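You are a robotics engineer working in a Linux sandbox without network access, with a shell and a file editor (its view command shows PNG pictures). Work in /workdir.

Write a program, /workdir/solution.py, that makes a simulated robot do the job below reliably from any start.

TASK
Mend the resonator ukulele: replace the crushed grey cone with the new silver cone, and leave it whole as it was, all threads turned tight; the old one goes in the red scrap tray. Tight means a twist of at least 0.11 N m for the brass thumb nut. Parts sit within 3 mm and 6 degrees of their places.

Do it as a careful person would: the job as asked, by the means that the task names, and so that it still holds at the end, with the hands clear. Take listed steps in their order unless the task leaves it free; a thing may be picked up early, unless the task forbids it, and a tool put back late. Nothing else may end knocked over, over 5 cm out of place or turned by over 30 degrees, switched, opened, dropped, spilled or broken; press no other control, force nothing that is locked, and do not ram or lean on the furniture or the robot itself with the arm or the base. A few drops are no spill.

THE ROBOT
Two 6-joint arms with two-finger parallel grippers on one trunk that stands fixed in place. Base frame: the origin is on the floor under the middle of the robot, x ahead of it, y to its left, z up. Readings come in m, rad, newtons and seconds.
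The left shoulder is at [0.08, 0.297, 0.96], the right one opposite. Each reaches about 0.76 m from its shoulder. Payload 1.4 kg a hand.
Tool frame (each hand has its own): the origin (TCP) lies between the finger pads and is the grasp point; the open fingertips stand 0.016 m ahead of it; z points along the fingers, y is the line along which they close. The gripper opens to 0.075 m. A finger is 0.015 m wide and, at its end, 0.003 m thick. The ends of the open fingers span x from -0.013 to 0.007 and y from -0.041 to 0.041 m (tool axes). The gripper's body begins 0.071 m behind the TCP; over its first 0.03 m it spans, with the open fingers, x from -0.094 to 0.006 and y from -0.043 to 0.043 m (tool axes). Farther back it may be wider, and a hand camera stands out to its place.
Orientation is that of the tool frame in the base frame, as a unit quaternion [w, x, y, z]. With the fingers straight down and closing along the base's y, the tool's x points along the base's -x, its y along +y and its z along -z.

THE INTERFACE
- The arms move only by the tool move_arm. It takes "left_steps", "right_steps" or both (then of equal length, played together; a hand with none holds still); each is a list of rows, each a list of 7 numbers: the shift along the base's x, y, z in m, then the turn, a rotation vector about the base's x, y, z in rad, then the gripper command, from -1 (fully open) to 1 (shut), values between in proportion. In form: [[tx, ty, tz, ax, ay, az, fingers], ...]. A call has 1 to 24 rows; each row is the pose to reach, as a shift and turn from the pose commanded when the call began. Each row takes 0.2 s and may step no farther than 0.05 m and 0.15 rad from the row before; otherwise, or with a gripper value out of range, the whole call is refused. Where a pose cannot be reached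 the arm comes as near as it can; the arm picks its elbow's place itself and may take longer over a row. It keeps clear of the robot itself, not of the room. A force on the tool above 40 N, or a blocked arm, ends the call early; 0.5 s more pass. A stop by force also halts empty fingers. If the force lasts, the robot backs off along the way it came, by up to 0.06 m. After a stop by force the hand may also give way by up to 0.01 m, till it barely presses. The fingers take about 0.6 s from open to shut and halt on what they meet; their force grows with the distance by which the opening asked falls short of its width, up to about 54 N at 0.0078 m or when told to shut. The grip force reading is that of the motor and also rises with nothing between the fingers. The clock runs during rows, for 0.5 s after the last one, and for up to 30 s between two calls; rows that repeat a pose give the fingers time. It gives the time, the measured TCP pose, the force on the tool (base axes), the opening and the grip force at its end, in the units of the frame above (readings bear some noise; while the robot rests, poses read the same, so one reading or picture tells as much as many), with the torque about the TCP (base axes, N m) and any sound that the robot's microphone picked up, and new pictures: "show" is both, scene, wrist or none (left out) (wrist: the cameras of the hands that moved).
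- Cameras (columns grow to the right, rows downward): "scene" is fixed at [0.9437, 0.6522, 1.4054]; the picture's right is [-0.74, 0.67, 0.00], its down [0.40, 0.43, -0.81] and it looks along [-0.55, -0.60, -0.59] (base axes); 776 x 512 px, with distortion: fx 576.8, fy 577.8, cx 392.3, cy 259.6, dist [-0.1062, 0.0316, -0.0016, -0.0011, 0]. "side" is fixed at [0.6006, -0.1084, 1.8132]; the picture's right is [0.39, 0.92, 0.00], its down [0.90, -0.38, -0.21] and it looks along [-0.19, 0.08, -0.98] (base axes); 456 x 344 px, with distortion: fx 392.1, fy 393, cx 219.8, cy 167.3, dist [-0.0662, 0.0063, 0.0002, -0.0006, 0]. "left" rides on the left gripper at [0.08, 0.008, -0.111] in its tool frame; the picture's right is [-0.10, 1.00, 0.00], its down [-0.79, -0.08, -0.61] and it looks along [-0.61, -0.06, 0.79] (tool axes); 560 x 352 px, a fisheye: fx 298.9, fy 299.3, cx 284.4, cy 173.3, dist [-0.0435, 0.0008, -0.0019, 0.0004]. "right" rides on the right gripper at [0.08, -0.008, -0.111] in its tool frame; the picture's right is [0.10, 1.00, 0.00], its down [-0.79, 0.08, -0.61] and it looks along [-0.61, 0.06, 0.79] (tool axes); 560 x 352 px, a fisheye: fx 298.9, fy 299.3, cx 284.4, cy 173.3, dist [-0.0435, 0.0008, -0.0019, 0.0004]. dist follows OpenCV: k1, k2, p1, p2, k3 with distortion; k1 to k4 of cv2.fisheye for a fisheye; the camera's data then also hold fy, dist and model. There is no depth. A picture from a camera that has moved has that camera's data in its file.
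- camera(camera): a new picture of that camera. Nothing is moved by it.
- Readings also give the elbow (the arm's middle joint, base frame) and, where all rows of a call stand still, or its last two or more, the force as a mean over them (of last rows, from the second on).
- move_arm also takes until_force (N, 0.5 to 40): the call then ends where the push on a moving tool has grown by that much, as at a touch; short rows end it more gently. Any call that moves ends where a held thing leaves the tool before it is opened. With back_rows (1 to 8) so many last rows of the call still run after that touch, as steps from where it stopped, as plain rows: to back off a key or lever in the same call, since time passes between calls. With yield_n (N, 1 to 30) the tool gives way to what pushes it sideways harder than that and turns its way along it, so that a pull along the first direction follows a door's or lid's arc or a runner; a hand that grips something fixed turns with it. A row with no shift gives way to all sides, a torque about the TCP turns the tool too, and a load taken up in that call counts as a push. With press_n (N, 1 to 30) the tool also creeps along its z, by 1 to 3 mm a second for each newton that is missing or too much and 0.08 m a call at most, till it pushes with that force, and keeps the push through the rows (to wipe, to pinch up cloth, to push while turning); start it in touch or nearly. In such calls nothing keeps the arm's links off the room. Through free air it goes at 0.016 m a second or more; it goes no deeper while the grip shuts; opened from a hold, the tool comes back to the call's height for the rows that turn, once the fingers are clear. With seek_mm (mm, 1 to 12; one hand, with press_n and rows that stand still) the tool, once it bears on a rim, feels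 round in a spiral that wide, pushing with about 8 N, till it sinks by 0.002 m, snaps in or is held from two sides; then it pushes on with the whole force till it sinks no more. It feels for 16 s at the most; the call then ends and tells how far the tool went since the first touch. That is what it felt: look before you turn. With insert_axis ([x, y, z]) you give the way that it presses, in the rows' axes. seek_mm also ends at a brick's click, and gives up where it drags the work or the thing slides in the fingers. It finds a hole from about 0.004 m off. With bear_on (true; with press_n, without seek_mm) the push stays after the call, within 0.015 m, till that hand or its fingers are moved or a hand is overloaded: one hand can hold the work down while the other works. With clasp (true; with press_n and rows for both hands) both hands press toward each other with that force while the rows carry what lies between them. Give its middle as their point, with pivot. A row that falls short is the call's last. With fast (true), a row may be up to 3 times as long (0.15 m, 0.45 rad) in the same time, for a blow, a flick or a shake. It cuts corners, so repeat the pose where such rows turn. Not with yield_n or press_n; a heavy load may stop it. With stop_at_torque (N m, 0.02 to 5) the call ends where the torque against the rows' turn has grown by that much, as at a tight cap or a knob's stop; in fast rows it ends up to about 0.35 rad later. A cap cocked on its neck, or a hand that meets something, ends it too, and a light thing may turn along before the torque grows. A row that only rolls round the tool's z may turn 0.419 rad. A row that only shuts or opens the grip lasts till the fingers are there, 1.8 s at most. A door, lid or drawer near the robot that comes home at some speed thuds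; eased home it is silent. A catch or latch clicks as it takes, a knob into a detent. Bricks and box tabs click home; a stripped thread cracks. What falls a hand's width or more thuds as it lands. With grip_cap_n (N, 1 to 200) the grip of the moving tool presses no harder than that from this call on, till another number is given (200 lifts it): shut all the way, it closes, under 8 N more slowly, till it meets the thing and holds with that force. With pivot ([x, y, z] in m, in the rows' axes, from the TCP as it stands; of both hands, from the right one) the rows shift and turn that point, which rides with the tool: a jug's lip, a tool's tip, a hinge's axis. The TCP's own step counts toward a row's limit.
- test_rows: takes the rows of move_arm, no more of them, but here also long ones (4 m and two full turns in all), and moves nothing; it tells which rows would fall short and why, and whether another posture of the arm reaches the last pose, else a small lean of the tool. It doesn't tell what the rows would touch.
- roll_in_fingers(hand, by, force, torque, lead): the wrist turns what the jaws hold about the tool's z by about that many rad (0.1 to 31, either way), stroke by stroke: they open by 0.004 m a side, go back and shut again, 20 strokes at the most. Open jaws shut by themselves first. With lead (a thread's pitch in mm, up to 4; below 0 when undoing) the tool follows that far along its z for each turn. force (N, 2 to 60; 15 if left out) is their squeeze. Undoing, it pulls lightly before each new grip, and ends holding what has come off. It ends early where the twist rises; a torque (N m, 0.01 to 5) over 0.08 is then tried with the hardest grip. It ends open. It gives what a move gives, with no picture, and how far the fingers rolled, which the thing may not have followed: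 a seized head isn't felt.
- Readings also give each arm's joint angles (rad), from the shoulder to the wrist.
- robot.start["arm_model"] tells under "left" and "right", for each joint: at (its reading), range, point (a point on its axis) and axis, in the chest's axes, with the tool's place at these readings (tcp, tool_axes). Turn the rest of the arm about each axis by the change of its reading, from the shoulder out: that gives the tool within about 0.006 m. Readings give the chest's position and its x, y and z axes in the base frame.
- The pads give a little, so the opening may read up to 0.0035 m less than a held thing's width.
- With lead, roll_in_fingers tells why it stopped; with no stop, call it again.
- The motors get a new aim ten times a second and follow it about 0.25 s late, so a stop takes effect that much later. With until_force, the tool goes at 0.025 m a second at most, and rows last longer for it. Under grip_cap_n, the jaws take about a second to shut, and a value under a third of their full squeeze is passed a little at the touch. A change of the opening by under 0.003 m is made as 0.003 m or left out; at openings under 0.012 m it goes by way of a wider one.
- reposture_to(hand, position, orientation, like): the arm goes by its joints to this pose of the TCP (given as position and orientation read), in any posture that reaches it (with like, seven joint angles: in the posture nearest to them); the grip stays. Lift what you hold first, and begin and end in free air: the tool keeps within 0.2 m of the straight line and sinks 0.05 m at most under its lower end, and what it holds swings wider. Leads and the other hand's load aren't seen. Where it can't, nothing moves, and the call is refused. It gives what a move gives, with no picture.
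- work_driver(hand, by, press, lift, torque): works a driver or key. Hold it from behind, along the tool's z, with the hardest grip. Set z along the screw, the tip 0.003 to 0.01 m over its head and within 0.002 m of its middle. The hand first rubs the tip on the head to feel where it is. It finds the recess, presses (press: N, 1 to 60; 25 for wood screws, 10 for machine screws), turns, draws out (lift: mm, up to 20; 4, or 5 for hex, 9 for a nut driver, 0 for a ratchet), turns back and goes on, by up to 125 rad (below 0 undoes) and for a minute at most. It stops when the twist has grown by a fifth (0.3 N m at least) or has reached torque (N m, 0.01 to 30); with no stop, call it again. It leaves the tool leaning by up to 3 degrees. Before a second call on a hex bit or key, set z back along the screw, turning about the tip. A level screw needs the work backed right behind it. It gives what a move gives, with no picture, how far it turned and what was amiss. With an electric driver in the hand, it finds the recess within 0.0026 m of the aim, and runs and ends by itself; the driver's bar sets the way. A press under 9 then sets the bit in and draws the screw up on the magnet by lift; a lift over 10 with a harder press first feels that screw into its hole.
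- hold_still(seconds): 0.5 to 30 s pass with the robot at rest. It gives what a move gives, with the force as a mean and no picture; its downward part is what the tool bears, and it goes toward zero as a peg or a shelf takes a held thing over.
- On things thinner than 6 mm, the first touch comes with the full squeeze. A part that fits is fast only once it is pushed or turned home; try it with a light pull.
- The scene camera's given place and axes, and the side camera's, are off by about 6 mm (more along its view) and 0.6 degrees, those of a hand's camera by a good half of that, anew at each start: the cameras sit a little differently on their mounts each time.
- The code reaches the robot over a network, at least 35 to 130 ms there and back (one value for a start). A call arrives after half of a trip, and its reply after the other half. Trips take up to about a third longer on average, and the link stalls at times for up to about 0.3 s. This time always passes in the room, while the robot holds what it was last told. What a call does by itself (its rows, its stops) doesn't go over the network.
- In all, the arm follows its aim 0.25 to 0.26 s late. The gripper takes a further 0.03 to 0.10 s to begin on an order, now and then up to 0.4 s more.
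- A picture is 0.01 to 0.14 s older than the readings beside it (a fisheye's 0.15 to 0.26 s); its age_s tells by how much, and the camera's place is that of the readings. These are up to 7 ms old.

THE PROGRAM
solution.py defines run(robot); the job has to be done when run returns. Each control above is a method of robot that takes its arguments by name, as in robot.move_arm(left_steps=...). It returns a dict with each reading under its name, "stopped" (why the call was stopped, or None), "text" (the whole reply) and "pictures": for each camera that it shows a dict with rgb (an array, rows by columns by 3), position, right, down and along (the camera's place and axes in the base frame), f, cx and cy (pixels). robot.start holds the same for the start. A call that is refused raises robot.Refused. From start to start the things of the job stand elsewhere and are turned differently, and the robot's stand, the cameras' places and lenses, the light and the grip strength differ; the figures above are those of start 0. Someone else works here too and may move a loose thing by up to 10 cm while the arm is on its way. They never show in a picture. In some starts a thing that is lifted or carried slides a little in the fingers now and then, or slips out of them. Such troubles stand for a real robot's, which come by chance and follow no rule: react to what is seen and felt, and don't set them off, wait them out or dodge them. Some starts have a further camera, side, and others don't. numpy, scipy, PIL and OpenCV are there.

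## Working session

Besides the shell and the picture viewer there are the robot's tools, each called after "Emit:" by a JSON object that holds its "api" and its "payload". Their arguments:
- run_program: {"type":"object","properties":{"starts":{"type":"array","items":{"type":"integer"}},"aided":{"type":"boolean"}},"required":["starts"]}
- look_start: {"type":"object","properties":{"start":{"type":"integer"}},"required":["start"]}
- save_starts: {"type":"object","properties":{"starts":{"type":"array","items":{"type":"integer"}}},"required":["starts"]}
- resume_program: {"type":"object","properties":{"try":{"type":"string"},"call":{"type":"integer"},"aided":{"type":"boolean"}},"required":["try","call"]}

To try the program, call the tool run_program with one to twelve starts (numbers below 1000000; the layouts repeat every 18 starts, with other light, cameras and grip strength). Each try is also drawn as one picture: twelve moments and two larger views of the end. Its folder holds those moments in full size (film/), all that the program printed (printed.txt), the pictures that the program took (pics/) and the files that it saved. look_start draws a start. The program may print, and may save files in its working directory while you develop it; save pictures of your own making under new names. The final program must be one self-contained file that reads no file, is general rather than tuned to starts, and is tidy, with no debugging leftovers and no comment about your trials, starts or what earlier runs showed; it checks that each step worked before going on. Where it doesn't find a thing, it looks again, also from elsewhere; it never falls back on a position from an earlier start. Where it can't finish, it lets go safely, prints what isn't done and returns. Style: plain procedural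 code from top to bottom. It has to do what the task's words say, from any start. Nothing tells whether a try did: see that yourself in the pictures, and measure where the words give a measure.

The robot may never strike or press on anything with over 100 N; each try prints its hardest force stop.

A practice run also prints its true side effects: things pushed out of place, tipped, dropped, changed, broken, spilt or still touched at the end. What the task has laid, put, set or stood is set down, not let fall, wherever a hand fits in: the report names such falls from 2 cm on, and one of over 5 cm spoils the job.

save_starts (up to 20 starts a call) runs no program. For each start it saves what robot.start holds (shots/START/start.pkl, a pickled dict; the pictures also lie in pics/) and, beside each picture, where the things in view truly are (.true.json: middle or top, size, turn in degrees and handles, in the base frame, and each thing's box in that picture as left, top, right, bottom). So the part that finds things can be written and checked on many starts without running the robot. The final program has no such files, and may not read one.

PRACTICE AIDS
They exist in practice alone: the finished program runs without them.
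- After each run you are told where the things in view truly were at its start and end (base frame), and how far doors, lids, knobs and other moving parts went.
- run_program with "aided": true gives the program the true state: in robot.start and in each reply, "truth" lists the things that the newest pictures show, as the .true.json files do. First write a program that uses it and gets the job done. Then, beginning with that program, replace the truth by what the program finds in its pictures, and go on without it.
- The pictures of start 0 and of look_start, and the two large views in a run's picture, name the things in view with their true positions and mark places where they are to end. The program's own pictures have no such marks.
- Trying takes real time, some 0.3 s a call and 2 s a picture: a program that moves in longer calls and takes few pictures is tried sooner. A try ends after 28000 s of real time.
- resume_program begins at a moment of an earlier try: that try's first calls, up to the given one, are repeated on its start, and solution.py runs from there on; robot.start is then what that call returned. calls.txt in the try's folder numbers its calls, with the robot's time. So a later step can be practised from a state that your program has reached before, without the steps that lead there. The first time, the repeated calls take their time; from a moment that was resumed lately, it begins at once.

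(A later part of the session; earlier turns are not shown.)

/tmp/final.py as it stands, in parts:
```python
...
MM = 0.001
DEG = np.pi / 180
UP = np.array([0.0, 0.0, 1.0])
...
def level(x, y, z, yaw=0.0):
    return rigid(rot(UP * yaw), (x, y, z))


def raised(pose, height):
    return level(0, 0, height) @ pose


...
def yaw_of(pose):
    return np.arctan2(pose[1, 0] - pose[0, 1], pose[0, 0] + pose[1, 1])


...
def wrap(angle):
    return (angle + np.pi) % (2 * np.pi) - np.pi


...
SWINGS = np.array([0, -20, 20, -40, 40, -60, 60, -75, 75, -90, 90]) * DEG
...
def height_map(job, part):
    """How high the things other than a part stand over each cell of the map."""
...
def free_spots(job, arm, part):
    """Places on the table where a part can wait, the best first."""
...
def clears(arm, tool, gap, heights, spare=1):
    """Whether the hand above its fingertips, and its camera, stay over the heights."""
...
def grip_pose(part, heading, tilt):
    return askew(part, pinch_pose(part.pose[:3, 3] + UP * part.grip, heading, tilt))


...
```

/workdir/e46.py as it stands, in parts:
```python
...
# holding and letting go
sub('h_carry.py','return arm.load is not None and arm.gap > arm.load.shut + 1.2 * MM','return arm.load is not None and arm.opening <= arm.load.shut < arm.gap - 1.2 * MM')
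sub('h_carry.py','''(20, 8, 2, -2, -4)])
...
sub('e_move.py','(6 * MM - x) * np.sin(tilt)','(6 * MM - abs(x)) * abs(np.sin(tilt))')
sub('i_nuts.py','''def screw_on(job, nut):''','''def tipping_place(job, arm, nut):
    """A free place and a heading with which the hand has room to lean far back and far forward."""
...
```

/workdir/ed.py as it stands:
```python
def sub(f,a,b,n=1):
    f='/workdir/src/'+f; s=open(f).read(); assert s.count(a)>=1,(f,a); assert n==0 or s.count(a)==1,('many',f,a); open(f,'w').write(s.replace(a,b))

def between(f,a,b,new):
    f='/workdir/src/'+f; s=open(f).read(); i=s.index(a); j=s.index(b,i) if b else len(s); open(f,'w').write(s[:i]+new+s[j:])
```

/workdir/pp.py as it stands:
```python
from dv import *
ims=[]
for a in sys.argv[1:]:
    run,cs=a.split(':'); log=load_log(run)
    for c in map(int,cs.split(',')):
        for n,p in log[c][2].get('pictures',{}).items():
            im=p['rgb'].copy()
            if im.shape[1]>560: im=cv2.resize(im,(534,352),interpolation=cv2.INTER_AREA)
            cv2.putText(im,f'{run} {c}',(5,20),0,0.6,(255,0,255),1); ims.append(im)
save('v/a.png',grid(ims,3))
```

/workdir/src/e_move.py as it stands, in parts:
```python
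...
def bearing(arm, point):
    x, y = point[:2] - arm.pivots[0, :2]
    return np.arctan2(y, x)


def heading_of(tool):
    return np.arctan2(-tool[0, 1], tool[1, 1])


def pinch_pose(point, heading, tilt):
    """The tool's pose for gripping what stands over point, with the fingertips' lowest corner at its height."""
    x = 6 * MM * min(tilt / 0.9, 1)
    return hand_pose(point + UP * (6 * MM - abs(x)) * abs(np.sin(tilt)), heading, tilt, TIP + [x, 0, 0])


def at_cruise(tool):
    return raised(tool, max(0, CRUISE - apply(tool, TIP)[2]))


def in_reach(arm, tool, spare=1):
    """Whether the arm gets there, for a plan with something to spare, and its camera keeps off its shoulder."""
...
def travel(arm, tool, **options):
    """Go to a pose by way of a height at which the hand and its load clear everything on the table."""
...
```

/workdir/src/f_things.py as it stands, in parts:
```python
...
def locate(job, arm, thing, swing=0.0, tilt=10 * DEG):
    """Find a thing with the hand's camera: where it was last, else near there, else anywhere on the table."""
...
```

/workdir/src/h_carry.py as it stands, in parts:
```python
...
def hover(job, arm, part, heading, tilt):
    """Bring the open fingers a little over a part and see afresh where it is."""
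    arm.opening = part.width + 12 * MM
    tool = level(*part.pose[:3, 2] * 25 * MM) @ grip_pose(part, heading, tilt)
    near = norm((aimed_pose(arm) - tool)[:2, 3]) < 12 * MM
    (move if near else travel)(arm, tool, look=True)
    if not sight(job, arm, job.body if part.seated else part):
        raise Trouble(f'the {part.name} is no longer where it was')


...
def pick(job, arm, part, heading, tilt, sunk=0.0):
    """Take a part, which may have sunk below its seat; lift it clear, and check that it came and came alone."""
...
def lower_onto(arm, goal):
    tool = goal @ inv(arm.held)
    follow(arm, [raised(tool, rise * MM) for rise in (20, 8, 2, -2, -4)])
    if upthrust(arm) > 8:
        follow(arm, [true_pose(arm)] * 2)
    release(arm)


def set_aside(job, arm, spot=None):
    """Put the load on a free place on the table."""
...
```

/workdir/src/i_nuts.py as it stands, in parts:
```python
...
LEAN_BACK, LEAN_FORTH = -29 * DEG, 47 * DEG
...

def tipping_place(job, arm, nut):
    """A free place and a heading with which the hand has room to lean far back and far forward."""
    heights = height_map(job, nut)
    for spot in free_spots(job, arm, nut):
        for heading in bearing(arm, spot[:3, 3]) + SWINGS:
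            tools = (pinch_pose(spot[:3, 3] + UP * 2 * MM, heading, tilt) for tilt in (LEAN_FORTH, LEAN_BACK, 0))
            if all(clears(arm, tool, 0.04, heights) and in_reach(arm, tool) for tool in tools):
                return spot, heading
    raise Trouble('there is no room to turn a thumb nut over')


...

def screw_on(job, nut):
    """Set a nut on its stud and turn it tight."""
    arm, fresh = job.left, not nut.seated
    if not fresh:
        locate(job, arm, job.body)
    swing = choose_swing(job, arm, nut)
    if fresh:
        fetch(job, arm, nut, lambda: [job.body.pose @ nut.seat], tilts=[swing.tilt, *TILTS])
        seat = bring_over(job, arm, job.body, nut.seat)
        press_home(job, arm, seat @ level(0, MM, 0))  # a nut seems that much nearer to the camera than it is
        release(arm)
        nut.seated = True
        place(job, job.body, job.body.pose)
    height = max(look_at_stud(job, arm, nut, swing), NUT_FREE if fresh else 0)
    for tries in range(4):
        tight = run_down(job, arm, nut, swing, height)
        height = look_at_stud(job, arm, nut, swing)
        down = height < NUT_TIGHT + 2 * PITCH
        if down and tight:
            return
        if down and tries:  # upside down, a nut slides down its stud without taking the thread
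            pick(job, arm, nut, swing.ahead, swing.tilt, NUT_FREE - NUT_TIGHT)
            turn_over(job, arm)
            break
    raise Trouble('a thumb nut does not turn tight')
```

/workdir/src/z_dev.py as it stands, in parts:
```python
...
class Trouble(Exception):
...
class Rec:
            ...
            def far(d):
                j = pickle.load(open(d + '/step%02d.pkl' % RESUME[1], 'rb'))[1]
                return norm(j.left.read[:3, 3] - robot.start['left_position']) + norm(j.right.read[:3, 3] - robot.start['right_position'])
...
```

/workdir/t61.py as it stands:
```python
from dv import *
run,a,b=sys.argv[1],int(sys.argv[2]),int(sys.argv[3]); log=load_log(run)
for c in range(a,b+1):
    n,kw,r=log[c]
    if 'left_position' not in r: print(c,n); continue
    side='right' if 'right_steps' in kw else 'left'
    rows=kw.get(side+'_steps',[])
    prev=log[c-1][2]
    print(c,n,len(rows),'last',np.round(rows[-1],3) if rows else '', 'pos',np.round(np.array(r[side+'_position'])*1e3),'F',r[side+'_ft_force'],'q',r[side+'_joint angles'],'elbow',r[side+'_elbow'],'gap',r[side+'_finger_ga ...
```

```bash
cd /workdir && cat src/f_things.py src/y_run.py
```

```text
# ---------------------------------------------------------------- the things, and looking for them

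def make_thing(name, outline, hull, period=0, **more):
    """Something to be found; period is the turn, in degrees, after which it looks the same (0: any turn).

    A thing is astray from a mishap till it is in the hand again: it may then lie askew, and on anything.
    """
    return SimpleNamespace(name=name, outline=outline, hull=hull, period=period * DEG, pose=None, seated=False,
                           astray=False, radius=norm(hull[0][:, :2], axis=1).max(), **more)


def make_part(name, outline, hull, grip, width, seat, depth, period=0):
    """A thing to be carried. In millimetres: how high it is gripped, how wide it is there, where it sits
    in the body's frame, and how far above that seat it meets its stud, pin or well."""
    return make_thing(name, outline, hull, period, grip=grip * MM, width=width * MM, depth=depth * MM,
                      shut=max(0, width - 8) * MM, seat=level(*np.array(seat) * MM), rims=outline)


def make_job(robot):
    job = SimpleNamespace(robot=robot, left=make_arm(robot, 'left'), right=make_arm(robot, 'right'),
                          mat=False, kept=None)
    job.body = make_thing('body', COVERED_BODY, BODY_HULL, 360)
    job.tray = make_thing('tray', TRAY, TRAY_HULL, 90)
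    job.nuts = [make_part('thumb nut', NUT, mound(8, 8, 9), 2, 16, (x, y, 7), 3) for x, y in STUDS]
    job.plate = make_part('cover plate', PLATE, mound(94.5, 45, 28.5), 19, 20, (0, 0, 0), 10, 360)
    job.bridge = make_part('bridge', BRIDGE, mound(22, 20, 16), 9.5, 4, (0, 0, 7), 6, 180)
    job.old_cone = make_part('crushed cone', CRUSHED_CONE, mound(75.5, 13, 33), 22.5, 24, (0, 0, -24), 24)
    job.new_cone = make_part('new cone', CONE, mound(75.5, 13, 33), 22.5, 24, (0, 0, -24), 24)
    job.plate.rims, job.bridge.rims = PLATE_RIMS, BRIDGE_DISC
    for nut in job.nuts:
        nut.bias = None
    job.parts = [*job.nuts, job.plate, job.bridge, job.old_cone, job.new_cone]
    for part in job.parts:
        part.seated = part is not job.new_cone
    return job


def is_nut(part):
    return part.name == 'thumb nut'


def lay(nut, on_its_side):
    """Take a nut to lie on its side, or to stand on a face."""
    nut.outline, nut.period, nut.grip = (LYING_NUT, np.pi, 4 * MM) if on_its_side else (NUT, 0, 2 * MM)
    nut.rims = nut.outline


def gone_astray(part, words):
    """Note that a part is not as it should be; gives the trouble to raise."""
    part.seated, part.astray = False, True
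    return Trouble(f'the {part.name} {words}')


def place(job, thing, pose):
    """Note where a thing is; the seated parts go with the body."""
    thing.pose = pose
    for part in job.parts:
        if part.seated and job.body.pose is not None:
            part.pose = job.body.pose @ part.seat


def loose_things(job):
    return [thing for thing in (job.body, job.tray, *job.parts) if thing.pose is not None and not thing.seated]


def hide_others(job, view, thing, height):
    """Leave the other things out of a view, but not one on which a thing at this height would lie."""
    for other in loose_things(job):
        under = other is job.body and height > DECK - 30 * MM or other is job.tray and thing is job.old_cone
        if other is not thing and not under:
            hide(view, apply(other.pose, np.vstack(other.hull)))
    return view


def outline_of(job, thing):
    return OPEN_BODY if thing is job.body and not job.plate.seated else thing.outline


def turns_of(thing, span=2 * np.pi):
    """Turns to try; their step divides that of the plate's rings of holes, so no hole is favoured over the next."""
    count = int(min(thing.period, span) / (6 * DEG))
    return np.outer(np.arange(-count, count + 1) * 3 * DEG, UP)


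def view_for(job, arm, thing):
    """The newest picture, without the other things; for one that is astray, only without those that look like it."""
    if arm.load:
        arm.load.pose = true_pose(arm) @ arm.held
    view = hand_view(arm)
    if not thing.astray:
        return hide_others(job, view, thing, thing.pose[2, 3])
    for twin in job.parts:
        if twin is not thing and twin.radius == thing.radius and twin.pose is not None:
            hide(view, apply(twin.pose, np.vstack(twin.hull)))
    return view


def convincing(view, thing, found):
    """Whether a fit shows the thing; a cone's rim without a hub is but an edge of the well."""
    if found.share < (0.6 if thing.period else 0.45) or found.hits < 16:
        return False
    return not thing.name.endswith('cone') or fit(view, HUB, found.pose, freedom(1, 1, 0.1, 0.1), (2, 2)).hits >= 6


def sight(job, arm, thing, reach=0.02):
    """Whether the newest picture shows a thing within reach of where it was last; its pose is then renewed."""
    view, outline = view_for(job, arm, thing), outline_of(job, thing)
    last = thing.pose if thing.astray else levelled(thing.pose)
    loose = thing is job.tray  # it stands far from the body, where the arm's height is less well known
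    spread = freedom(3, 6 if loose else min(2, thing.radius / 0.012), 1.5 if thing.astray else 0.4, 2)
    searches = [(0, ()), (0.02, turns_of(thing, 0.25)), (reach, turns_of(thing))][:2 + (reach > 0.02)]
    guesses = (search(view, outline, last, span, turns, max(0.7 * MM, span / 90))[0][1] if span else last
               for span, turns in searches)
    found = best_of(fit(view, outline, guess, spread, widths) for guess in guesses
                    for widths in ((5, 3, 2, 2), (8, 5, 3, 2))[:1 + loose])
    note('sight', thing.name, round(found.share, 2), found.hits, pose=found.pose, was=last)
    if not convincing(view, thing, found):
        return False
    place(job, thing, found.pose)
    return True


def askew_poses(view, part):
    """Poses of any height and slant in which a view suggests a part to lie, near where it was last."""
    slants = [UP * 0] + [10 * DEG * k * np.array([np.cos(angle), np.sin(angle), 0])
                         for k in (1, 2, 3) for angle in np.arange(6 * k) * np.pi / (3 * k)]
    turns = turns_of(part)[::5] if is_nut(part) else slants
    cell = np.clip(part.radius / 20, MM, 3 * MM)
    for height in np.arange(TABLE, DECK + 0.04, min(0.012, part.radius / 2)):
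        guess = search(view, part.rims, level(*part.pose[:2, 3], height), 0.13, turns, cell)[0][1]
        found = fit(view, part.rims, guess, freedom(5, min(10, part.radius / 0.004), 7, 0.01), (8, 5, 3, 2))
        if found.share > 0.35:
            yield search(view, part.outline, found.pose, 3 * MM, turns_of(part))[0][1]


def agreed_pose(views, part, pose):
    """Put a part where the lines of sight to it meet. Gives the summed share of the views that bear it out, and it."""
    for spread in (freedom(4, 4, 3, 3), freedom(2, 2, 2, 2), freedom(1, 1, 0.5, 0.5)):
        fits = [(view, fit(view, part.outline, pose, spread)) for view in views]
        good = [(view, found) for view, found in fits if convincing(view, part, found)]
        if len(good) < 2:
            return max(found.share for _, found in fits), pose
        pose = max((found for _, found in good), key=lambda found: found.hits).pose
        weights, pulls = 0.01 * np.eye(3), np.zeros(3)
        for view, found in good:
            line = (found.pose - view.pose)[:3, 3]
            across = np.eye(3) - np.outer(line, line) / (line @ line)
            weights, pulls = weights + across, pulls + across @ (found.pose - pose)[:3, 3]
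        pose = level(*np.linalg.solve(weights, pulls)) @ pose
    return sum(found.share for _, found in good), pose


def likeliest_pose(job, views, part):
    """How a part that is astray seems to lie, and how well the views bear that out."""
    scored = [agreed_pose(views, part, guess) for view in views for guess in askew_poses(view, part)]
    if part.name.endswith('cone'):  # the well's edge looks like a cone's rim
        scored = [(score, pose) for score, pose in scored if norm((pose - job.body.pose)[:3, 3]) > 8 * MM]
    score, pose = max(scored, key=lambda pair: pair[0], default=(0, part.pose))
    note('askew', part.name, part.period, round(score, 2), pose=pose)
    return score, levelled(pose) if is_nut(part) else pose


def back_in_seat(job, views, part):
    """Whether the views show a nut on its stud, or a cone in the well, where only its hub stands out."""
    mark = part if is_nut(part) else make_thing('hub', HUB, part.hull)
    seat, middle = job.body.pose @ part.seat, mark.outline[:, :3].mean(0)
    score, pose = agreed_pose(views, mark, seat)
    note('back in seat', round(score, 2), pose=pose @ level(*middle), was=seat @ level(*middle))
    return score > 1.3 and norm(apply(pose, middle) - apply(seat, middle)) < 8 * MM


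def look_pose(arm, point, swing=0.0, tilt=10 * DEG, height=CRUISE):
    """A pose from which the hand's camera sees a point, as near as can be to this swing from the bearing and tilt."""
    outward = norm(point[:2] - arm.pivots[0, :2]) > 0.3
    for k in range(9):
        lean = tilt + 5 * DEG * k if outward else min(tilt, 10 * DEG)
        turn = swing * 0.8 ** k if outward else swing + np.copysign(10 * DEG * k, swing)
        tool = hand_pose(point, bearing(arm, point) + turn, lean, TIP + UP * (height - point[2]) / np.cos(lean))
        if in_reach(arm, tool):
            return tool
    raise Trouble('a place is too far off to be looked at')


def examine(job, arm, part):
    """Look from three sides for a part that is astray, and again over where it then seems to lie; whether it does."""
    for _ in range(2):
        views, middle = [], np.r_[part.pose[:2, 3], DECK - 20 * MM]
        for swing in (0, -70, 70):
            travel(arm, look_pose(arm, middle, swing * DEG, height=CRUISE + 0.03), look=True)
            views.append(view_for(job, arm, part))
        if is_nut(part):
            lay(part, False)
        if not part.period and back_in_seat(job, views, part):
            part.seated, part.astray = True, False
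            place(job, job.body, job.body.pose)
            return True
        score, pose = likeliest_pose(job, views, part)
        if is_nut(part) and score < 2.7:
            lay(part, True)
            lying = likeliest_pose(job, views, part)
            lay(part, lying[0] > score)
            score, pose = lying if lying[0] > score else (score, pose)
        part.pose = pose
        truth(part.name.split()[-1])
        if score > 2 or score > 1.3 and norm(pose[:2, 3] - middle[:2]) < 0.05:
            break
    return score > 1.3


def fixed_views(job):
    names = [name for name in ('scene', 'side') if name in job.robot.start['pictures']]
    pictures = [job.robot.camera(camera=name)['pictures'][name] for name in names]
    return [make_view(picture, camera_pose(picture)) for picture in pictures]


def table_views(arm):
    """Pictures of all the table that the arm can reach, taken from above and from both sides."""
    views, side = [], 1 if arm.side == 'left' else -1
    arm.opening = 0.075
    for angle, swing in ((15, 95), (-15, 95), (-45, 95), (-30, -95), (0, -95), (30, -95)):
        place = arm.pivots[0] + rot(UP * side * angle * DEG) @ [0.41, 0, 0]
        tools = [hand_pose(np.r_[place[:2], z], side * (angle + swing) * DEG, 0, TIP) for z in (0.92, 0.9, 0.88)]
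        travel(arm, next((tool for tool in tools if in_reach(arm, tool)), tools[-1]), look=True)
        views.append(hand_view(arm))
    return views


def likely_poses(job, views, thing, heights):
    """Where on the table the views suggest a thing to be, the likeliest first."""
    outline = np.vstack([SIDES, outline_of(job, thing)[::2]]) if thing is job.body else thing.outline
    cell, found = np.clip(thing.radius / 12, 1.5 * MM, 3 * MM), []
    for view in views:
        for height in heights:
            masked = hide_others(job, SimpleNamespace(**{**vars(view), 'clear': view.clear.copy()}), thing, height)
            found += search(masked, outline, level(0.45, 0.1, height), 0.45, turns_of(thing), cell, 3)
    poses = []
    for score, pose in sorted(found, key=lambda pair: -pair[0]):
        reached = thing is job.tray or thing is job.old_cone or norm(pose[:2, 3] - job.left.pivots[0, :2]) < 0.7
        if reached and pose[0, 3] > BEAM_FRONT and all(norm((pose - other)[:3, 3]) > 0.03 for other in poses):
            if len(poses) < 2: note('likely', thing.name, round(score, 2), pose=pose)
            poses.append(pose)
    return poses[:4]


def locate(job, arm, thing, swing=0.0, tilt=10 * DEG):
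    """Find a thing with the hand's camera: where it was last, else near there, else anywhere on the table."""
    def found_at(pose):
        thing.pose = pose
        if thing.astray:
            with suppress(Trouble):
                return examine(job, arm, thing)
            return False
        for height in (CRUISE, CRUISE + 0.08):
            with suppress(Trouble):
                travel(arm, look_pose(arm, thing.pose[:3, 3], swing, tilt, height), look=True)
                if sight(job, arm, thing, 0.13):
                    return True
        return False

    last = thing.pose
    if last is not None and found_at(last):
        return
    heights = [DECK] if thing is job.body else [TABLE] if thing is job.tray else [TABLE, DECK + 2 * MM]
    thing.pose = last
    park(arm)
    for take_views in (lambda: fixed_views(job), lambda: table_views(arm)):
        if any(found_at(pose) for pose in likely_poses(job, take_views(), thing, heights)):
            return
        thing.pose = last
    raise Trouble(f'the {thing.name} is nowhere to be seen')


def calibrate(job, arm):
    """Learn the arm's errors from pictures of the body taken in different postures."""
    body, sightings = job.body, []
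    stances = [(0, 10, 120), (-95, 10, 80), (-35, 30, 70), (0, 5, 70), (35, 30, 70), (95, 10, 80)]
    for swing, tilt, height in stances * 2:
        try:
            travel(arm, look_pose(arm, body.pose[:3, 3], swing * DEG, tilt * DEG, DECK + height * MM), look=True)
        except Trouble:
            continue
        view, outline = hand_view(arm), outline_of(job, body)
        searches = [(0.04, turns, rise) for rise in (0, -0.012, 0.012) for turns in ([UP * 0], turns_of(body, 0.25))]
        searches = searches * bool(sightings) + [(0.13, turns_of(body), rise) for rise in (0, -0.012, 0.012)]
        guesses = (search(view, np.vstack([outline, SIDES]), raised(body.pose, rise), reach, turns,
                          max(MM, reach / 90))[0][1] for reach, turns, rise in searches)
        found = best_of(fit(view, outline, guess, freedom(10, 10, 3, 3), (6, 4, 3, 2, 2)) for guess in guesses)
        if found.share < 0.6 or found.hits < 60:
            note('calibrate: no body', round(found.share, 2), found.hits)
            if sightings:
                continue
            break
        sightings.append((arm.angles, arm.read, inv(true_pose(arm)) @ found.pose, found.doubt))
        pose, misfit = calibrate_arm(arm, sightings)
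        note('calibrate', round(found.share, 2), found.hits, round(misfit, 2), (found.doubt * [1e3, 1e3, 1e3, 57, 57, 57]).round(1), pose=pose)
        if misfit > 2:
            sightings = sightings[-1:]
            pose, _ = calibrate_arm(arm, sightings)
        place(job, body, pose)
        if len(sightings) == len(stances):
            arm.ready = True
            break
    return arm.ready


def prepare_arm(job, arm):
    """Find the hand camera's place on its mount and the body on the table, and calibrate the arm by them."""
    park(arm)
    for _ in range(3):
        follow(arm, [aimed_pose(arm)], look=True)
        arm.mount, share = calibrate_mount(arm, arm.reply['pictures'][arm.side])
        note('mount', round(share, 2), pose=inv(arm.given_mount) @ arm.mount)
        if share > 0.6:
            break
        travel(arm, level(0.04, 0, 0) @ aimed_pose(arm))
    else:
        raise Trouble('the hand camera does not show the fingers')
    if job.body.pose is not None and calibrate(job, arm):
        return
    for take_views in (lambda: fixed_views(job), lambda: table_views(arm)):
        for job.body.pose in likely_poses(job, take_views(), job.body, [DECK]):
            if calibrate(job, arm):
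                return
    raise Trouble('the ukulele is nowhere to be seen')


# ---------------------------------------------------------------- the job

def look_over(job):
    """Find the body, the tray and the new cone, map the table, and keep a place free for the plate."""
    arm = job.left
    park(job.right)
    if not arm.ready:
        prepare_arm(job, arm)
    views = table_views(arm)
    seen = fixed_views(job)
    for thing in (job.tray, job.new_cone):
        if thing.pose is None:
            thing.pose = next(iter(likely_poses(job, seen + views, thing, [TABLE])), None)
    if not job.new_cone.seated:
        locate(job, arm, job.new_cone)
    locate(job, arm, job.body)
    map_table(job, views)
    if job.plate.seated:
        job.kept = choose_grip(job, arm, job.plate, free_spots(job, arm, job.plate)).goal
    truth('cone', 'plate', 'tray')


def take_off(job, part):
    """Take a nut, the plate or the bridge off the body and set it on the table."""
    arm = job.left
    if not part.seated:
        locate(job, arm, part)
        if part.pose[2, 3] < TABLE + 15 * MM:
            return
    if part.seated and is_nut(part):
        unscrew(job, arm, part)
    else:
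        if part is job.plate:
            travel(arm, look_pose(arm, job.kept[:3, 3], height=CRUISE + 0.03), look=True)
            check_spot(job, arm, part, job.kept)
        fetch(job, arm, part, lambda: free_spots(job, arm, part))
    set_aside(job, arm)


def tray_seat(job, arm):
    """The place for the crushed cone in the tray's frame: a little toward the arm from the middle of its floor."""
    x, y, _ = apply(inv(job.tray.pose), arm.pivots[0])
    return level(*np.clip([x / 40, y / 40], -8 * MM, 8 * MM), 4 * MM)


def in_tray(job):
    middle = (inv(job.tray.pose) @ job.old_cone.pose)[:3, 3]
    return not job.old_cone.seated and abs(middle[:2]).max() < 23 * MM and middle[2] < 12 * MM


def arm_for_scrap(job):
    """The arm that needs to lean less to take the crushed cone to the tray."""
    leans = []
    for arm in (job.left, job.right):
        try:
            grip = choose_grip(job, arm, job.old_cone, [job.tray.pose @ tray_seat(job, arm)])
            leans.append(max(grip.tilt, 35 * DEG) + 1 - grip.spare)
        except Trouble:
            leans.append(np.inf)
    return job.left if leans[0] < leans[1] + DEG else job.right


def scrap_old_cone(job):
    """Lay the crushed cone in the tray."""
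    cone = job.old_cone
    if job.tray.pose is None:
        locate(job, job.left, job.tray)
    if cone.astray:
        locate(job, job.right if job.right.ready else job.left, cone)
    for _ in range(2):  # a close look at the tray may speak for the other arm
        arm = arm_for_scrap(job)
        park(job.right if arm is job.left else job.left)
        if not arm.ready:
            prepare_arm(job, arm)
        locate(job, arm, job.tray)
        if arm is arm_for_scrap(job):
            break
    fetch(job, arm, cone, lambda: [job.tray.pose @ tray_seat(job, arm)])
    seat = bring_over(job, arm, job.tray, tray_seat(job, arm))
    lower_onto(arm, job.tray.pose @ seat)
    locate(job, arm, job.tray)
    if not (sight(job, arm, cone) and in_tray(job)):
        raise gone_astray(cone, 'does not lie in the tray')
    park(job.right)


def put_back(job, part):
    """Seat the new cone, the bridge or the plate in the body, and check by a picture that it sits right."""
    arm, body, keyed = job.left, job.body, bool(part.period)
    fetch(job, arm, part, lambda: [body.pose @ part.seat], keyed)
    press_home(job, arm, bring_over(job, arm, body, part.seat, keyed))
    release(arm)
    sight(job, arm, body)
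    seat = body.pose @ part.seat
    outline, spread = part.outline, freedom(2, 2, 1, 2)
    if part is job.new_cone:
        outline, spread = HUB, freedom(2, 0.2, 0.01, 0.01)
    found = fit(hand_view(arm), outline, seat, spread, (6, 4, 2, 2))
    off = untwist(inv(seat) @ found.pose)
    note('seated', part.name, round(found.share, 2), pose=found.pose, was=seat)
    if found.share < (0.3 if part is job.new_cone else 0.5) or norm(off[:3]) > 3 * MM or norm(off[3:]) > 4 * DEG:
        raise gone_astray(part, 'does not sit right')
    part.seated = True
    place(job, body, body.pose)
    if part is job.new_cone:
        job.bridge.seat[:2, 3] = off[:2]


def finish(job):
    park(job.left)
    park(job.right)


def list_steps(job):
    return [('look over the table', look_over),
            *[(f'take off thumb nut {k + 1}', take_off, nut) for k, nut in enumerate(job.nuts)],
            ('take off the cover plate', take_off, job.plate),
            ('take off the bridge', take_off, job.bridge),
            ('lay the crushed cone in the tray', scrap_old_cone),
            ('seat the new cone', put_back, job.new_cone),
            ('put the bridge back', put_back, job.bridge),
            ('put the cover plate back', put_back, job.plate),
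            *[(f'screw on thumb nut {k + 1}', screw_on, nut) for k, nut in enumerate(job.nuts)],
            ('draw the hands back', finish)]


def free_hands(job):
    for arm in (job.left, job.right):
        for _ in range(3):
            with suppress(Trouble, job.robot.Refused):
                let_go(job, arm)
                break


def tidy_up(job):
    """Stand a nut, the plate or the bridge that is astray on the table, and look the table over afresh."""
    arm = job.left
    for part in (*job.nuts, job.plate, job.bridge):
        if part.astray or part.outline is LYING_NUT:
            locate(job, arm, part)
        if part.astray or part.outline is LYING_NUT:
            grip = choose_grip(job, arm, part, free_spots(job, arm, part))
            pick(job, arm, part, grip.heading, grip.tilt)
            (turn_over if part.outline is LYING_NUT else set_aside)(job, arm)
    if not job.old_cone.astray and not job.new_cone.astray:
        look_over(job)


def attempt(job, step, *parts):
    """Do a step; after a mishap, free the hands, tidy up and begin it afresh. Gives what defeated it."""
    for tries in range(5):
        try:
            if tries:
                tidy_up(job)
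            step(job, *parts)
            return None
        except (Trouble, job.robot.Refused) as trouble:
            mishap = str(trouble)
            note('TROUBLE', trouble)
            free_hands(job)
    return mishap


def run(robot):
    job = make_job(robot)
    steps = list_steps(job)
    for k, (_, step, *parts) in enumerate(steps):
        mishap = attempt(job, step, *parts)
        if mishap is not None:
            print(f'Stopped, as {mishap}. Not done:', '; '.join(words for words, *_ in steps[k:]))
            return
```

```bash
cd /workdir && W=170 ./nt 046_start0 20 22 | head -40; python3 pp.py 046_start0:78 046_start4:79 046_start8:77 046_start5:78; python3 t61.py 046_start8 74 90 | cut -c1-220
```

```text
STEP 20 drop 68
  #67 t202 grip left thumb nut swing 0 tilt 10 spare 1 [418. 380. 740.   0.   0.   0.]
  #68 t204 sight thumb nut 0.55 24 [ 1.3  0.4  0.  -0.   0.   0. ]
  #68 t204 grip left thumb nut swing 0 tilt 10 spare 1 [414. 380. 740.   0.   0.   0.]
  #69 t206 sight thumb nut 0.77 34 [-2.7  0.7  0.2 -0.1 -0.  -0. ]
  #72 t209 shut thumb nut 0.0149 38.9 [ 1.7  0.4  1.5  0.   0.  -0.1]
        TRUE nut [0.416, 0.382, 0.759] 8.0  0.754 | nut [0.573, 0.146, 0.805] -92.0  0.8 | nut [0.443, 0.151, 0.805] -92.0  0.8
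  #73 t211 held thumb nut 0.86 38 [ 0.2 -1.   0.  -0.1 -0.   0. ]
  #74 t215 held thumb nut 0.36 16 [-0.4  0.6 -0.   0.1 -0.  -0. ]
  #74 t215 spot thumb nut 57 of 57 green 57
        TRUE nut [0.401, 0.38, 0.744] 82.0  0.74 | nut [0.573, 0.146, 0.805] -92.0  0.8 | nut [0.443, 0.151, 0.805] -92.0  0.8
  #77 t219 sight thumb nut 0.98 43 [ 0.  -1.7 -0.6  0.  -0.  -0. ]
  #78 t222 sight thumb nut 0.27 12 [ 1.1  2.5 -0.1 -0.   0.   0. ]
  #78 t222 raised: the thumb nut is no longer where it was
  #78 t222 TROUBLE the thumb nut is no longer where it was
  #93 t250 sight new cone 0.78 121 [ 0.4  0.3 -0.8  0.3 -0.3  0. ]
  #94 t252 sight body 0.95 519 [-0.6  1.   0.8 -0.   0.1  0.1]
  #94 t252 grip left cover plate swing 10 tilt 10 spare 1 [386. -28. 740.   0.   0.   0.]
        TRUE cone [0.528, 0.403, 0.758] -91.0  0.74 | plate [0.51, 0.203, 0.813] -92.0  0.798 | cone [0.51, 0.203, 0.792] -92.0  0.774 | tray [0.479, -0.241, 0.754] -90.0
END drop None 0 95
STEP 21 invert
  #95 t254 sight thumb nut 0.75 33 [-1.7  0.1  0.2 -0.  -0.   0. ]
  #95 t254 grip left thumb nut swing 0 tilt 10 spare 1 [402. 376. 740.   0.   0.   0.]
  #96 t256 sight thumb nut 0.73 32 [-0.1  1.3  0.2 -0.   0.  -0. ]
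  #96 t256 grip left thumb nut swing 0 tilt 10 spare 1 [402. 376. 740.   0.   0.   0.]
  #97 t258 sight thumb nut 0.0 0 [0. 0. 0. 0. 0. 0.]
  #97 t258 raised: the thumb nut is no longer where it was
  #97 t258 TROUBLE the thumb nut is no longer where it was
  #112 t285 sight new cone 0.87 134 [-0.2 -0.5  0.1  0.1 -0.2 -0. ]
  #113 t287 sight body 0.95 515 [ 0.9 -0.2 -0.3  0.   0.  -0. ]
  #113 t287 grip left cover plate swing 10 tilt 10 spare 1 [386. -32. 740.   0.   0.   0.]
        TRUE cone [0.528, 0.403, 0.758] -91.0  0.74 | plate [0.51, 0.203, 0.813] -92.0  0.798 | cone [0.51, 0.203, 0.792] -92.0  0.774 | tray [0.479, -0.241, 0.754] -90.0
  #114 t290 sight thumb nut 0.84 37 [-32.6 -57.3  -0.1  -0.    0.    0. ]
  #114 t290 grip left thumb nut swing 0 tilt 10 spare 1 [406. 432. 740.   0.   0.   0.]
  #115 t291 sight thumb nut 0.84 37 [ 0.9 -0.8  0.1 -0.   0.  -0. ]
  #115 t291 grip left thumb nut swing 0 tilt 10 spare 1 [406. 432. 740.   0.   0.   0.]
  #116 t293 sight thumb nut 0.86 38 [ 0.9 -0.3  0.3 -0.   0.  -0. ]
  #119 t296 shut thumb nut 0.0143 41.3 [ 0.3 -0.1  0.7  0.3  0.1 -0.2]
        TRUE nut [0.434, 0.436, 0.757] 95.0  0.753 | nut [0.573, 0.146, 0.805] -92.0  0.8 | nut [0.443, 0.151, 0.805] -92.0  0.8
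  #120 t298 held thumb nut 0.89 39 [ 0.3 -0.1 -0.  -0.  -0.  -0. ]
74 move_arm 5 last [-0.    -0.    -0.049  0.     0.001 -0.     0.787] pos [386. 310. 757.] F [-0.3, -0.2, 7.4] q [-0.058, 0.578, 0.0, 2.032, 0.419, 1.59, 0.286] elbow [0.2239, 0.3088, 1.1811] gap 0.0148
75 move_arm 3 last [0.    0.    0.    0.    0.    0.    0.253] pos [386. 309. 755.] F [-0.4, -1.1, 4.1] q [-0.058, 0.579, 0.0, 2.037, 0.407, 1.59, 0.286] elbow [0.2239, 0.3088, 1.1811] gap 0.0278
76 move_arm 5 last [ 0.     0.     0.035 -0.    -0.    -0.     0.253] pos [386. 309. 788.] F [0.5, -0.7, -0.7] q [-0.058, 0.49, 0.0, 2.012, 0.518, 1.59, 0.286] elbow [0.2041, 0.3081, 1.1929] gap 0.0278
77 move_arm 8 last [ 0.01   0.002  0.    -0.265  0.623  0.009  0.253] pos [396. 312. 790.] F [-1.7, -0.6, 0.8] q [-0.136, 1.141, 0.0, 1.07, 1.464, 1.414, 0.188] elbow [0.3181, 0.335, 1.0699] gap 0.0278
78 move_arm 3 last [ 0.     0.     0.     0.     0.     0.    -0.008] pos [395. 312. 789.] F [0.6, -0.9, 0.1] q [-0.138, 1.14, 0.0, 1.075, 1.463, 1.414, 0.188] elbow [0.3171, 0.336, 1.07] gap 0.0377
79 move_arm 9 last [-0.142  0.129  0.16   0.318 -0.614  0.193 -1.   ] pos [395. 311. 820.] F [0.1, -0.5, -0.2] q [-0.138, 1.079, 0.0, 1.065, 1.531, 1.41, 0.187] elbow [0.3098, 0.3351, 1.085] gap 0.0748
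80 move_arm 3 last [ 0.  0.  0.  0.  0.  0. -1.] pos [395. 311. 820.] F [0.9, -0.9, -0.6] q [-0.138, 1.079, 0.0, 1.065, 1.531, 1.41, 0.187] elbow [0.3098, 0.3351, 1.085] gap 0.0748
81 move_arm 8 last [-0.141  0.129  0.129  0.315 -0.613  0.189 -1.   ] pos [394. 311. 825.] F [2.5, 0.7, 0.3] q [-0.136, 1.063, 0.0, 1.073, 1.536, 1.412, 0.188] elbow [0.308, 0.3339, 1.088] gap 0.0748
82 move_arm 3 last [ 0.  0.  0.  0.  0.  0. -1.] pos [394. 311. 825.] F [1.8, 0.3, -0.8] q [-0.136, 1.065, 0.0, 1.075, 1.536, 1.412, 0.187] elbow [0.308, 0.3339, 1.088] gap 0.0748
83 move_arm 8 last [-0.139  0.13   0.125  0.315 -0.611  0.189 -1.   ] pos [392. 311. 830.] F [2.7, 0.3, -0.4] q [-0.136, 1.04, 0.0, 1.094, 1.531, 1.41, 0.187] elbow [0.305, 0.334, 1.0939] gap 0.0748
84 move_arm 3 last [ 0.  0.  0.  0.  0.  0. -1.] pos [ 259. -450.  950.] F [0.0, 0.1, -0.4] q [-0.642, -0.072, 0.0, 1.997, 1.045, 1.566, -0.04] elbow [0.061, -0.301, 1.223] gap 0.0751
85 move_arm 1 last [-0. -0.  0.  0.  0.  0. -1.] pos [ 259. -450.  950.] F [0.0, -0.2, 0.7] q [-0.642, -0.072, 0.0, 1.997, 1.045, 1.566, -0.04] elbow [0.061, -0.301, 1.223] gap 0.0751
86 move_arm 1 last [ 0.  0.  0.  0.  0.  0. -1.] pos [ 259. -450.  950.] F [0.0, -0.1, 0.2] q [-0.642, -0.072, 0.0, 1.997, 1.045, 1.566, -0.04] elbow [0.061, -0.301, 1.223] gap 0.0751
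87 move_arm 16 last [ 0.054  0.085  0.107  0.541 -0.159  1.462 -1.   ] pos [391. 311. 833.] F [-1.2, -0.6, -0.9] q [-0.138, 1.026, 0.0, 1.107, 1.532, 1.41, 0.187] elbow [0.3041, 0.3341, 1.097] gap 0.0748
88 move_arm 3 last [ 0.  0.  0.  0.  0.  0. -1.] pos [391. 311. 834.] F [-0.4, -1.0, -0.4] q [-0.136, 1.026, 0.0, 1.105, 1.532, 1.41, 0.187] elbow [0.3041, 0.3341, 1.097] gap 0.0748
89 move_arm 8 last [-0.137  0.13   0.116  0.314 -0.602  0.19  -1.   ] pos [390. 310. 838.] F [3.0, 1.1, -0.2] q [-0.134, 1.007, 0.0, 1.119, 1.531, 1.412, 0.188] elbow [0.3011, 0.333, 1.1008] gap 0.0748
90 move_arm 3 last [ 0.  0.  0.  0.  0.  0. -1.] pos [390. 310. 838.] F [1.0, 0.4, -0.1] q [-0.134, 1.007, 0.0, 1.121, 1.531, 1.412, 0.188] elbow [0.3011, 0.333, 1.1008] gap 0.0748
```

View /workdir/v/a.png

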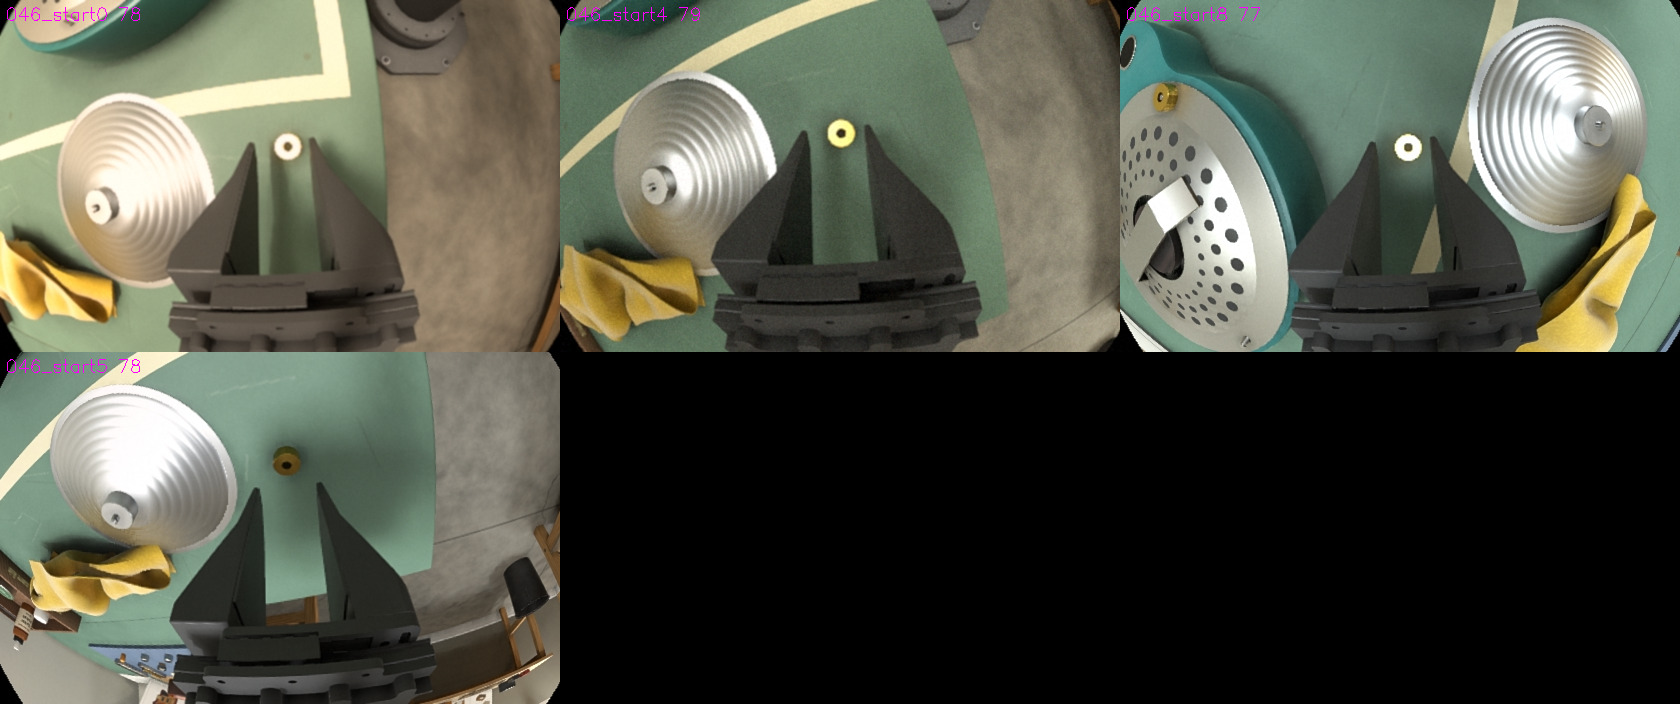

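```bash
cd /workdir && cp -r src src_bak_046 && cat > e47.py <<'EOF'
from ed import *
sub('h_carry.py', "grip_pose(part, heading, tilt)\n    near =", "grip_pose(part, heading, max(tilt, 0))\n    near =")
between('i_nuts.py', 'def tipping_place(', 'def screw_on(', '''def leaning_place(job, arm, nut, tilt):
    """A free place, and a heading with which the hand has room there both upright and leaning so far."""
    heights = height_map(job, nut)
    for spot in free_spots(job, arm, nut):
        for heading in bearing(arm, spot[:3, 3]) + SWINGS:
            tools = (pinch_pose(spot[:3, 3] + UP * 2 * MM, heading, lean) for lean in (tilt, 0))
            if all(clears(arm, tool, 0.04, heights) and in_reach(arm, tool) and in_reach(arm, at_cruise(tool), 0.5)
                   for tool in tools):
                return spot, heading
    raise Trouble('there is no room to turn a thumb nut over')


def turn_over(job, arm):
    """Tip the nut in the hand over on the table, a quarter turn at a time, till it stands on a face again."""
    nut = arm.load
    spot, heading = leaning_place(job, arm, nut, 0 if nut.period else LEAN_BACK)
    set_aside(job, arm, spot @ level(0, 0, 0, heading - heading_of(spot @ inv(arm.held))))
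    for _ in range(3):
        if nut.period:
            heading += wrap(2 * (yaw_of(nut.pose) - heading) - np.pi) / 2
        pick(job, arm, nut, heading, -5 * DEG if nut.period else LEAN_BACK)
        spot, heading = leaning_place(job, arm, nut, LEAN_FORTH)
        tool = pinch_pose(spot[:3, 3] + UP * 2 * MM, heading, LEAN_FORTH)
        travel(arm, raised(tool, 20 * MM))
        lower_onto(arm, tool @ arm.held)
        nut.astray = True
        locate(job, arm, nut)
        nut.astray = False
        if not nut.period:
            return
    raise Trouble('a thumb nut does not stand up')


''')
EOF
python3 e47.py && cat ed.py && grep -n "def load_job" -A22 dv.py && cat src/z_dev.py | head -70 && ls runs/046_start1 runs/045_start96 | head -60
```

```text
def sub(f,a,b,n=1):
    f='/workdir/src/'+f; s=open(f).read(); assert s.count(a)>=1,(f,a); assert n==0 or s.count(a)==1,('many',f,a); open(f,'w').write(s.replace(a,b))

def between(f,a,b,new):
    f='/workdir/src/'+f; s=open(f).read(); i=s.index(a); j=s.index(b,i) if b else len(s); open(f,'w').write(s[:i]+new+s[j:])
```

```bash
cd /workdir && cat dv.py | head -60; cat src/z_dev.py; ls runs/046_start1 runs/045_start96
```

```text
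import glob as _g
for _f in sorted(_g.glob('/workdir/src/[a-z]_*.py')): exec(compile(open(_f).read(),_f,'exec'))
import json
np.set_printoptions(precision=3)
def save(name,rgb): cv2.imwrite(name,np.ascontiguousarray(np.uint8(np.clip(rgb,0,255))[...,::-1]))
def fake(start): return SimpleNamespace(start=start)
def show(view,shape=None,pose=None,sc=2,im=None,col=(255,0,255),rad=0.8):
    if im is None: im=cv2.resize(view.lens['rgb'],None,fx=sc,fy=sc,interpolation=cv2.INTER_CUBIC)
    if shape is not None:
        for u in project(view,apply(pose,shape[:,:3])): cv2.circle(im,tuple(int(v) for v in np.round(((u+0.5)*sc-0.5)*16)),int(rad*16),col,-1,cv2.LINE_AA,4)
    return im
def grid(ims,cols):
    H=max(m.shape[0] for m in ims); W=max(m.shape[1] for m in ims); o=np.zeros(((len(ims)+cols-1)//cols*H,cols*W,3),np.uint8)
    for k,m in enumerate(ims): o[k//cols*H:k//cols*H+m.shape[0],k%cols*W:k%cols*W+m.shape[1]]=m
    return o
def truth_of(i):
    T={}
    for f in sorted(_g.glob(f'/workdir/shots/{i}/pics/*.true.json')):
        for t in json.load(open(f))['things']: T[t['name']]=t
    return T
def view_at(job,log,c,side='left',**k):
    arm=getattr(job,side); take_reading(arm,log[c][2]); return hand_view(arm,**k)


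# ================================================================ development only
import pickle, time, sys
np.set_printoptions(precision=1, suppress=True, linewidth=170)
REC = None
def mmdeg(T): x = untwist(T); return np.r_[x[:3] * 1e3, np.degrees(x[3:])].round(1)
def note(*a, pose=None, was=None):
    s = ' '.join(map(str, a))
    if pose is not None: s += ' ' + str(mmdeg(pose if was is None else inv(was) @ pose))
    print('  #%d t%.0f' % (len(REC.log) - 1, REC.clock) if REC else '', s)
class Trouble(Exception):
    def __init__(s, *a): super().__init__(*a); note('raised:', *a)
def truth(*names):
    r = next((r for _, _, r in REC.log[::-1] if r.get('truth')), {})
    out = []
    for t in r.get('truth', []):
        if any(n in t['name'] for n in names): out.append(' '.join(map(str, (t['name'].split()[-1], t.get('centre'), t.get('yaw'), t.get('tilt') or '', t.get('foot_top_z')[0]))))
    if out: print('        TRUE', ' | '.join(out))
def packed(r):
    return {**r, 'pictures': {n: {**{k: v for k, v in p.items() if k != 'rgb'}, 'png': cv2.imencode('.png', p['rgb'])[1]} for n, p in r.get('pictures', {}).items()}}
class Rec:
    def __init__(s, robot): s._r = robot; s.start = robot.start; s.Refused = robot.Refused; s.log = [('start', {}, robot.start)]; s.clock = 0
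    def __getattr__(s, n):
        f = getattr(s._r, n)
        def g(**kw):
            try: r = f(**kw)
            except s.Refused as e:
                print('REFUSED', n, e); s.log.append((n, kw, {'refused': str(e)})); raise
            s.log.append((n, kw, packed(r))); s.clock = r.get('clock', s.clock)
            ex = [l for l in r['text'].split('\n') if not l.startswith(('left_', 'right_', 'clock', 'chest', 'left joints', 'right joints', 'stops so far'))]
            if r.get('stopped') or (ex and n != 'camera'): print('  #%d t%.0f' % (len(s.log) - 1, s.clock), 'REPLY', r.get('stopped'), ex)
            return r
        return g
    def dump(s):
        for n, kw, r in s.log:
            for p in r.get('pictures', {}).values():
                if 'rgb' in p: p['png'] = cv2.imencode('.png', p.pop('rgb'))[1]
        pickle.dump(s.log, open('log.pkl', 'wb'))
def checkpoint(job, k):
    robot = job.robot; keep = (job.left.reply, job.right.reply)
    job.robot = job.left.robot = job.right.robot = job.left.reply = job.right.reply = None
    pickle.dump((len(robot.log) - 1, job), open('step%02d.pkl' % k, 'wb'))
    job.robot = job.left.robot = job.right.robot = robot; job.left.reply, job.right.reply = keep
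def load_log(run):
    log = pickle.load(open(f'/workdir/runs/{run}/log.pkl', 'rb'))
    for n, kw, r in log:
        for p in r.get('pictures', {}).values():
            if 'png' in p: p['rgb'] = cv2.imdecode(p.pop('png'), 1)
    return log
def load_job(run, k, robot=None):
    call, job = pickle.load(open(f'/workdir/runs/{run}/step%02d.pkl' % k, 'rb')); log = load_log(run)[:call + 1]
    job.robot = job.left.robot = job.right.robot = robot
    job.left.reply = job.right.reply = next(r for _, _, r in log[::-1] if 'clock' in r)
    for p in job.parts: p.shut = max(0, p.width - 8 * MM); p.outline = next(o for o in (NUT, PLATE, BRIDGE, CONE, CRUSHED_CONE, LYING_NUT) if o.shape == p.outline.shape)
    for p in (job.body, job.tray, *job.parts): p.astray = getattr(p, 'astray', False); p.rims = PLATE_RIMS if p is job.plate else BRIDGE_DISC if p is job.bridge else p.outline
    job.mat = getattr(job, 'mat', False)
    if robot: robot.log[:] = log; robot.start = log[0][2]
    return job
DROP = {}
_play = play
def play(arm, reads, openings, **options):
    if DROP.get('rows') is not None and holds(arm) and 'fast' not in options:
        up = [i for i, r in enumerate(reads) if r[2, 3] - (arm.read[2, 3] - true_pose(arm)[2, 3]) > arm.came_from[2, 3] + 8 * MM or DROP.get('up')]
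        up = [i for i in up if not np.allclose(reads[i], ([arm.aim] + list(reads))[i])]
        if up: DROP['up'] = True
        if DROP['rows'] < len(up):
            n = up[DROP['rows']]; DROP.clear(); wide = arm.load.width + 5 * MM; options.pop('show', None)
            rr = (list(reads) + [reads[-1]] * 2)[:n + 2][:24]
            _play(arm, rr, list(openings[:n]) + [wide] * (len(rr) - n), **options)
            _play(arm, [arm.aim] * 3, [arm.load.shut] * 3)
            note('DROPPED', arm.load.name, pose=true_pose(arm) @ arm.held)
            raise Trouble('dropped')
        DROP['rows'] -= len(up)
    _play(arm, reads, openings, **options)
def run(robot):
    global REC
    robot = REC = Rec(robot); t0 = time.time()
    import io; real_out = sys.stdout; buf = sys.stdout = io.StringIO()
    try:
        if RESUME:
            import glob
            def far(d):
                j = pickle.load(open(d + '/step%02d.pkl' % RESUME[1], 'rb'))[1]
                return norm(j.left.read[:3, 3] - robot.start['left_position']) + norm(j.right.read[:3, 3] - robot.start['right_position'])
            d = min((f.rsplit('/', 1)[0] for f in glob.glob(f'/workdir/runs/{RESUME[0]}*/step%02d.pkl' % RESUME[1])), key=far); print('resumed from', d, far(d))
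        job = load_job(d.split('/')[-1], RESUME[1], robot) if RESUME else make_job(robot)
        steps = list_steps(job); k = 90
        for k in range(RESUME[1] if RESUME else 0, min(LAST + 1, len(steps))):
            checkpoint(job, k); print('STEP', k, steps[k][0], 'call', len(robot.log) - 1, 't', robot.clock, 'real %.0f' % (time.time() - t0))
            DROP.clear()
            if k in DROPS:
                rng = np.random.default_rng(int(robot.start['pictures']['left']['f'] * 1e4 + k) % 2**31); DROP['rows'] = int(rng.integers(*{4: (0, 12), 5: (0, 10), 6: (1, 22), 7: (3, 18), 8: (1, 16), 9: (2, 16)}.get(k, (1, 12)))); note('plan', DROP)
            try: e = attempt(job, *steps[k][1:]) if RETRY else steps[k][1](job, *steps[k][2:])
            except (Trouble, robot.Refused) as x: e = str(x)
            if e is not None:
                print('GAVE UP', e); break
        else:
            checkpoint(job, k + 1); print('END call', len(robot.log) - 1, 't', robot.clock, 'real %.0f' % (time.time() - t0))
            try:
                if EXTRA: exec(open('/workdir/' + EXTRA).read(), {**globals(), 'job': job})
            except Exception as e:
                import traceback; traceback.print_exc(file=sys.stdout); print('GAVE extra', repr(e))
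    finally:
        robot.dump(); sys.stdout = real_out; open('notes.txt', 'w').write(buf.getvalue())
        print('\n'.join(l[:150] for l in buf.getvalue().split('\n') if any(w in l for w in ('TROUBLE', 'GAVE', 'END', 'REFUSED')) and 'TROUBLE dropped' not in l))
runs/045_start96:
calls.txt
film
film.png
log.pkl
notes.txt
pics
printed.txt
solution.py
step00.pkl
step01.pkl
step02.pkl
step03.pkl
step04.pkl
step05.pkl
step06.pkl
step07.pkl
step08.pkl
step09.pkl
step10.pkl
step11.pkl

runs/046_start1:
calls.txt
film
film.png
log.pkl
notes.txt
pics
printed.txt
solution.py
step00.pkl
step01.pkl
step02.pkl
```

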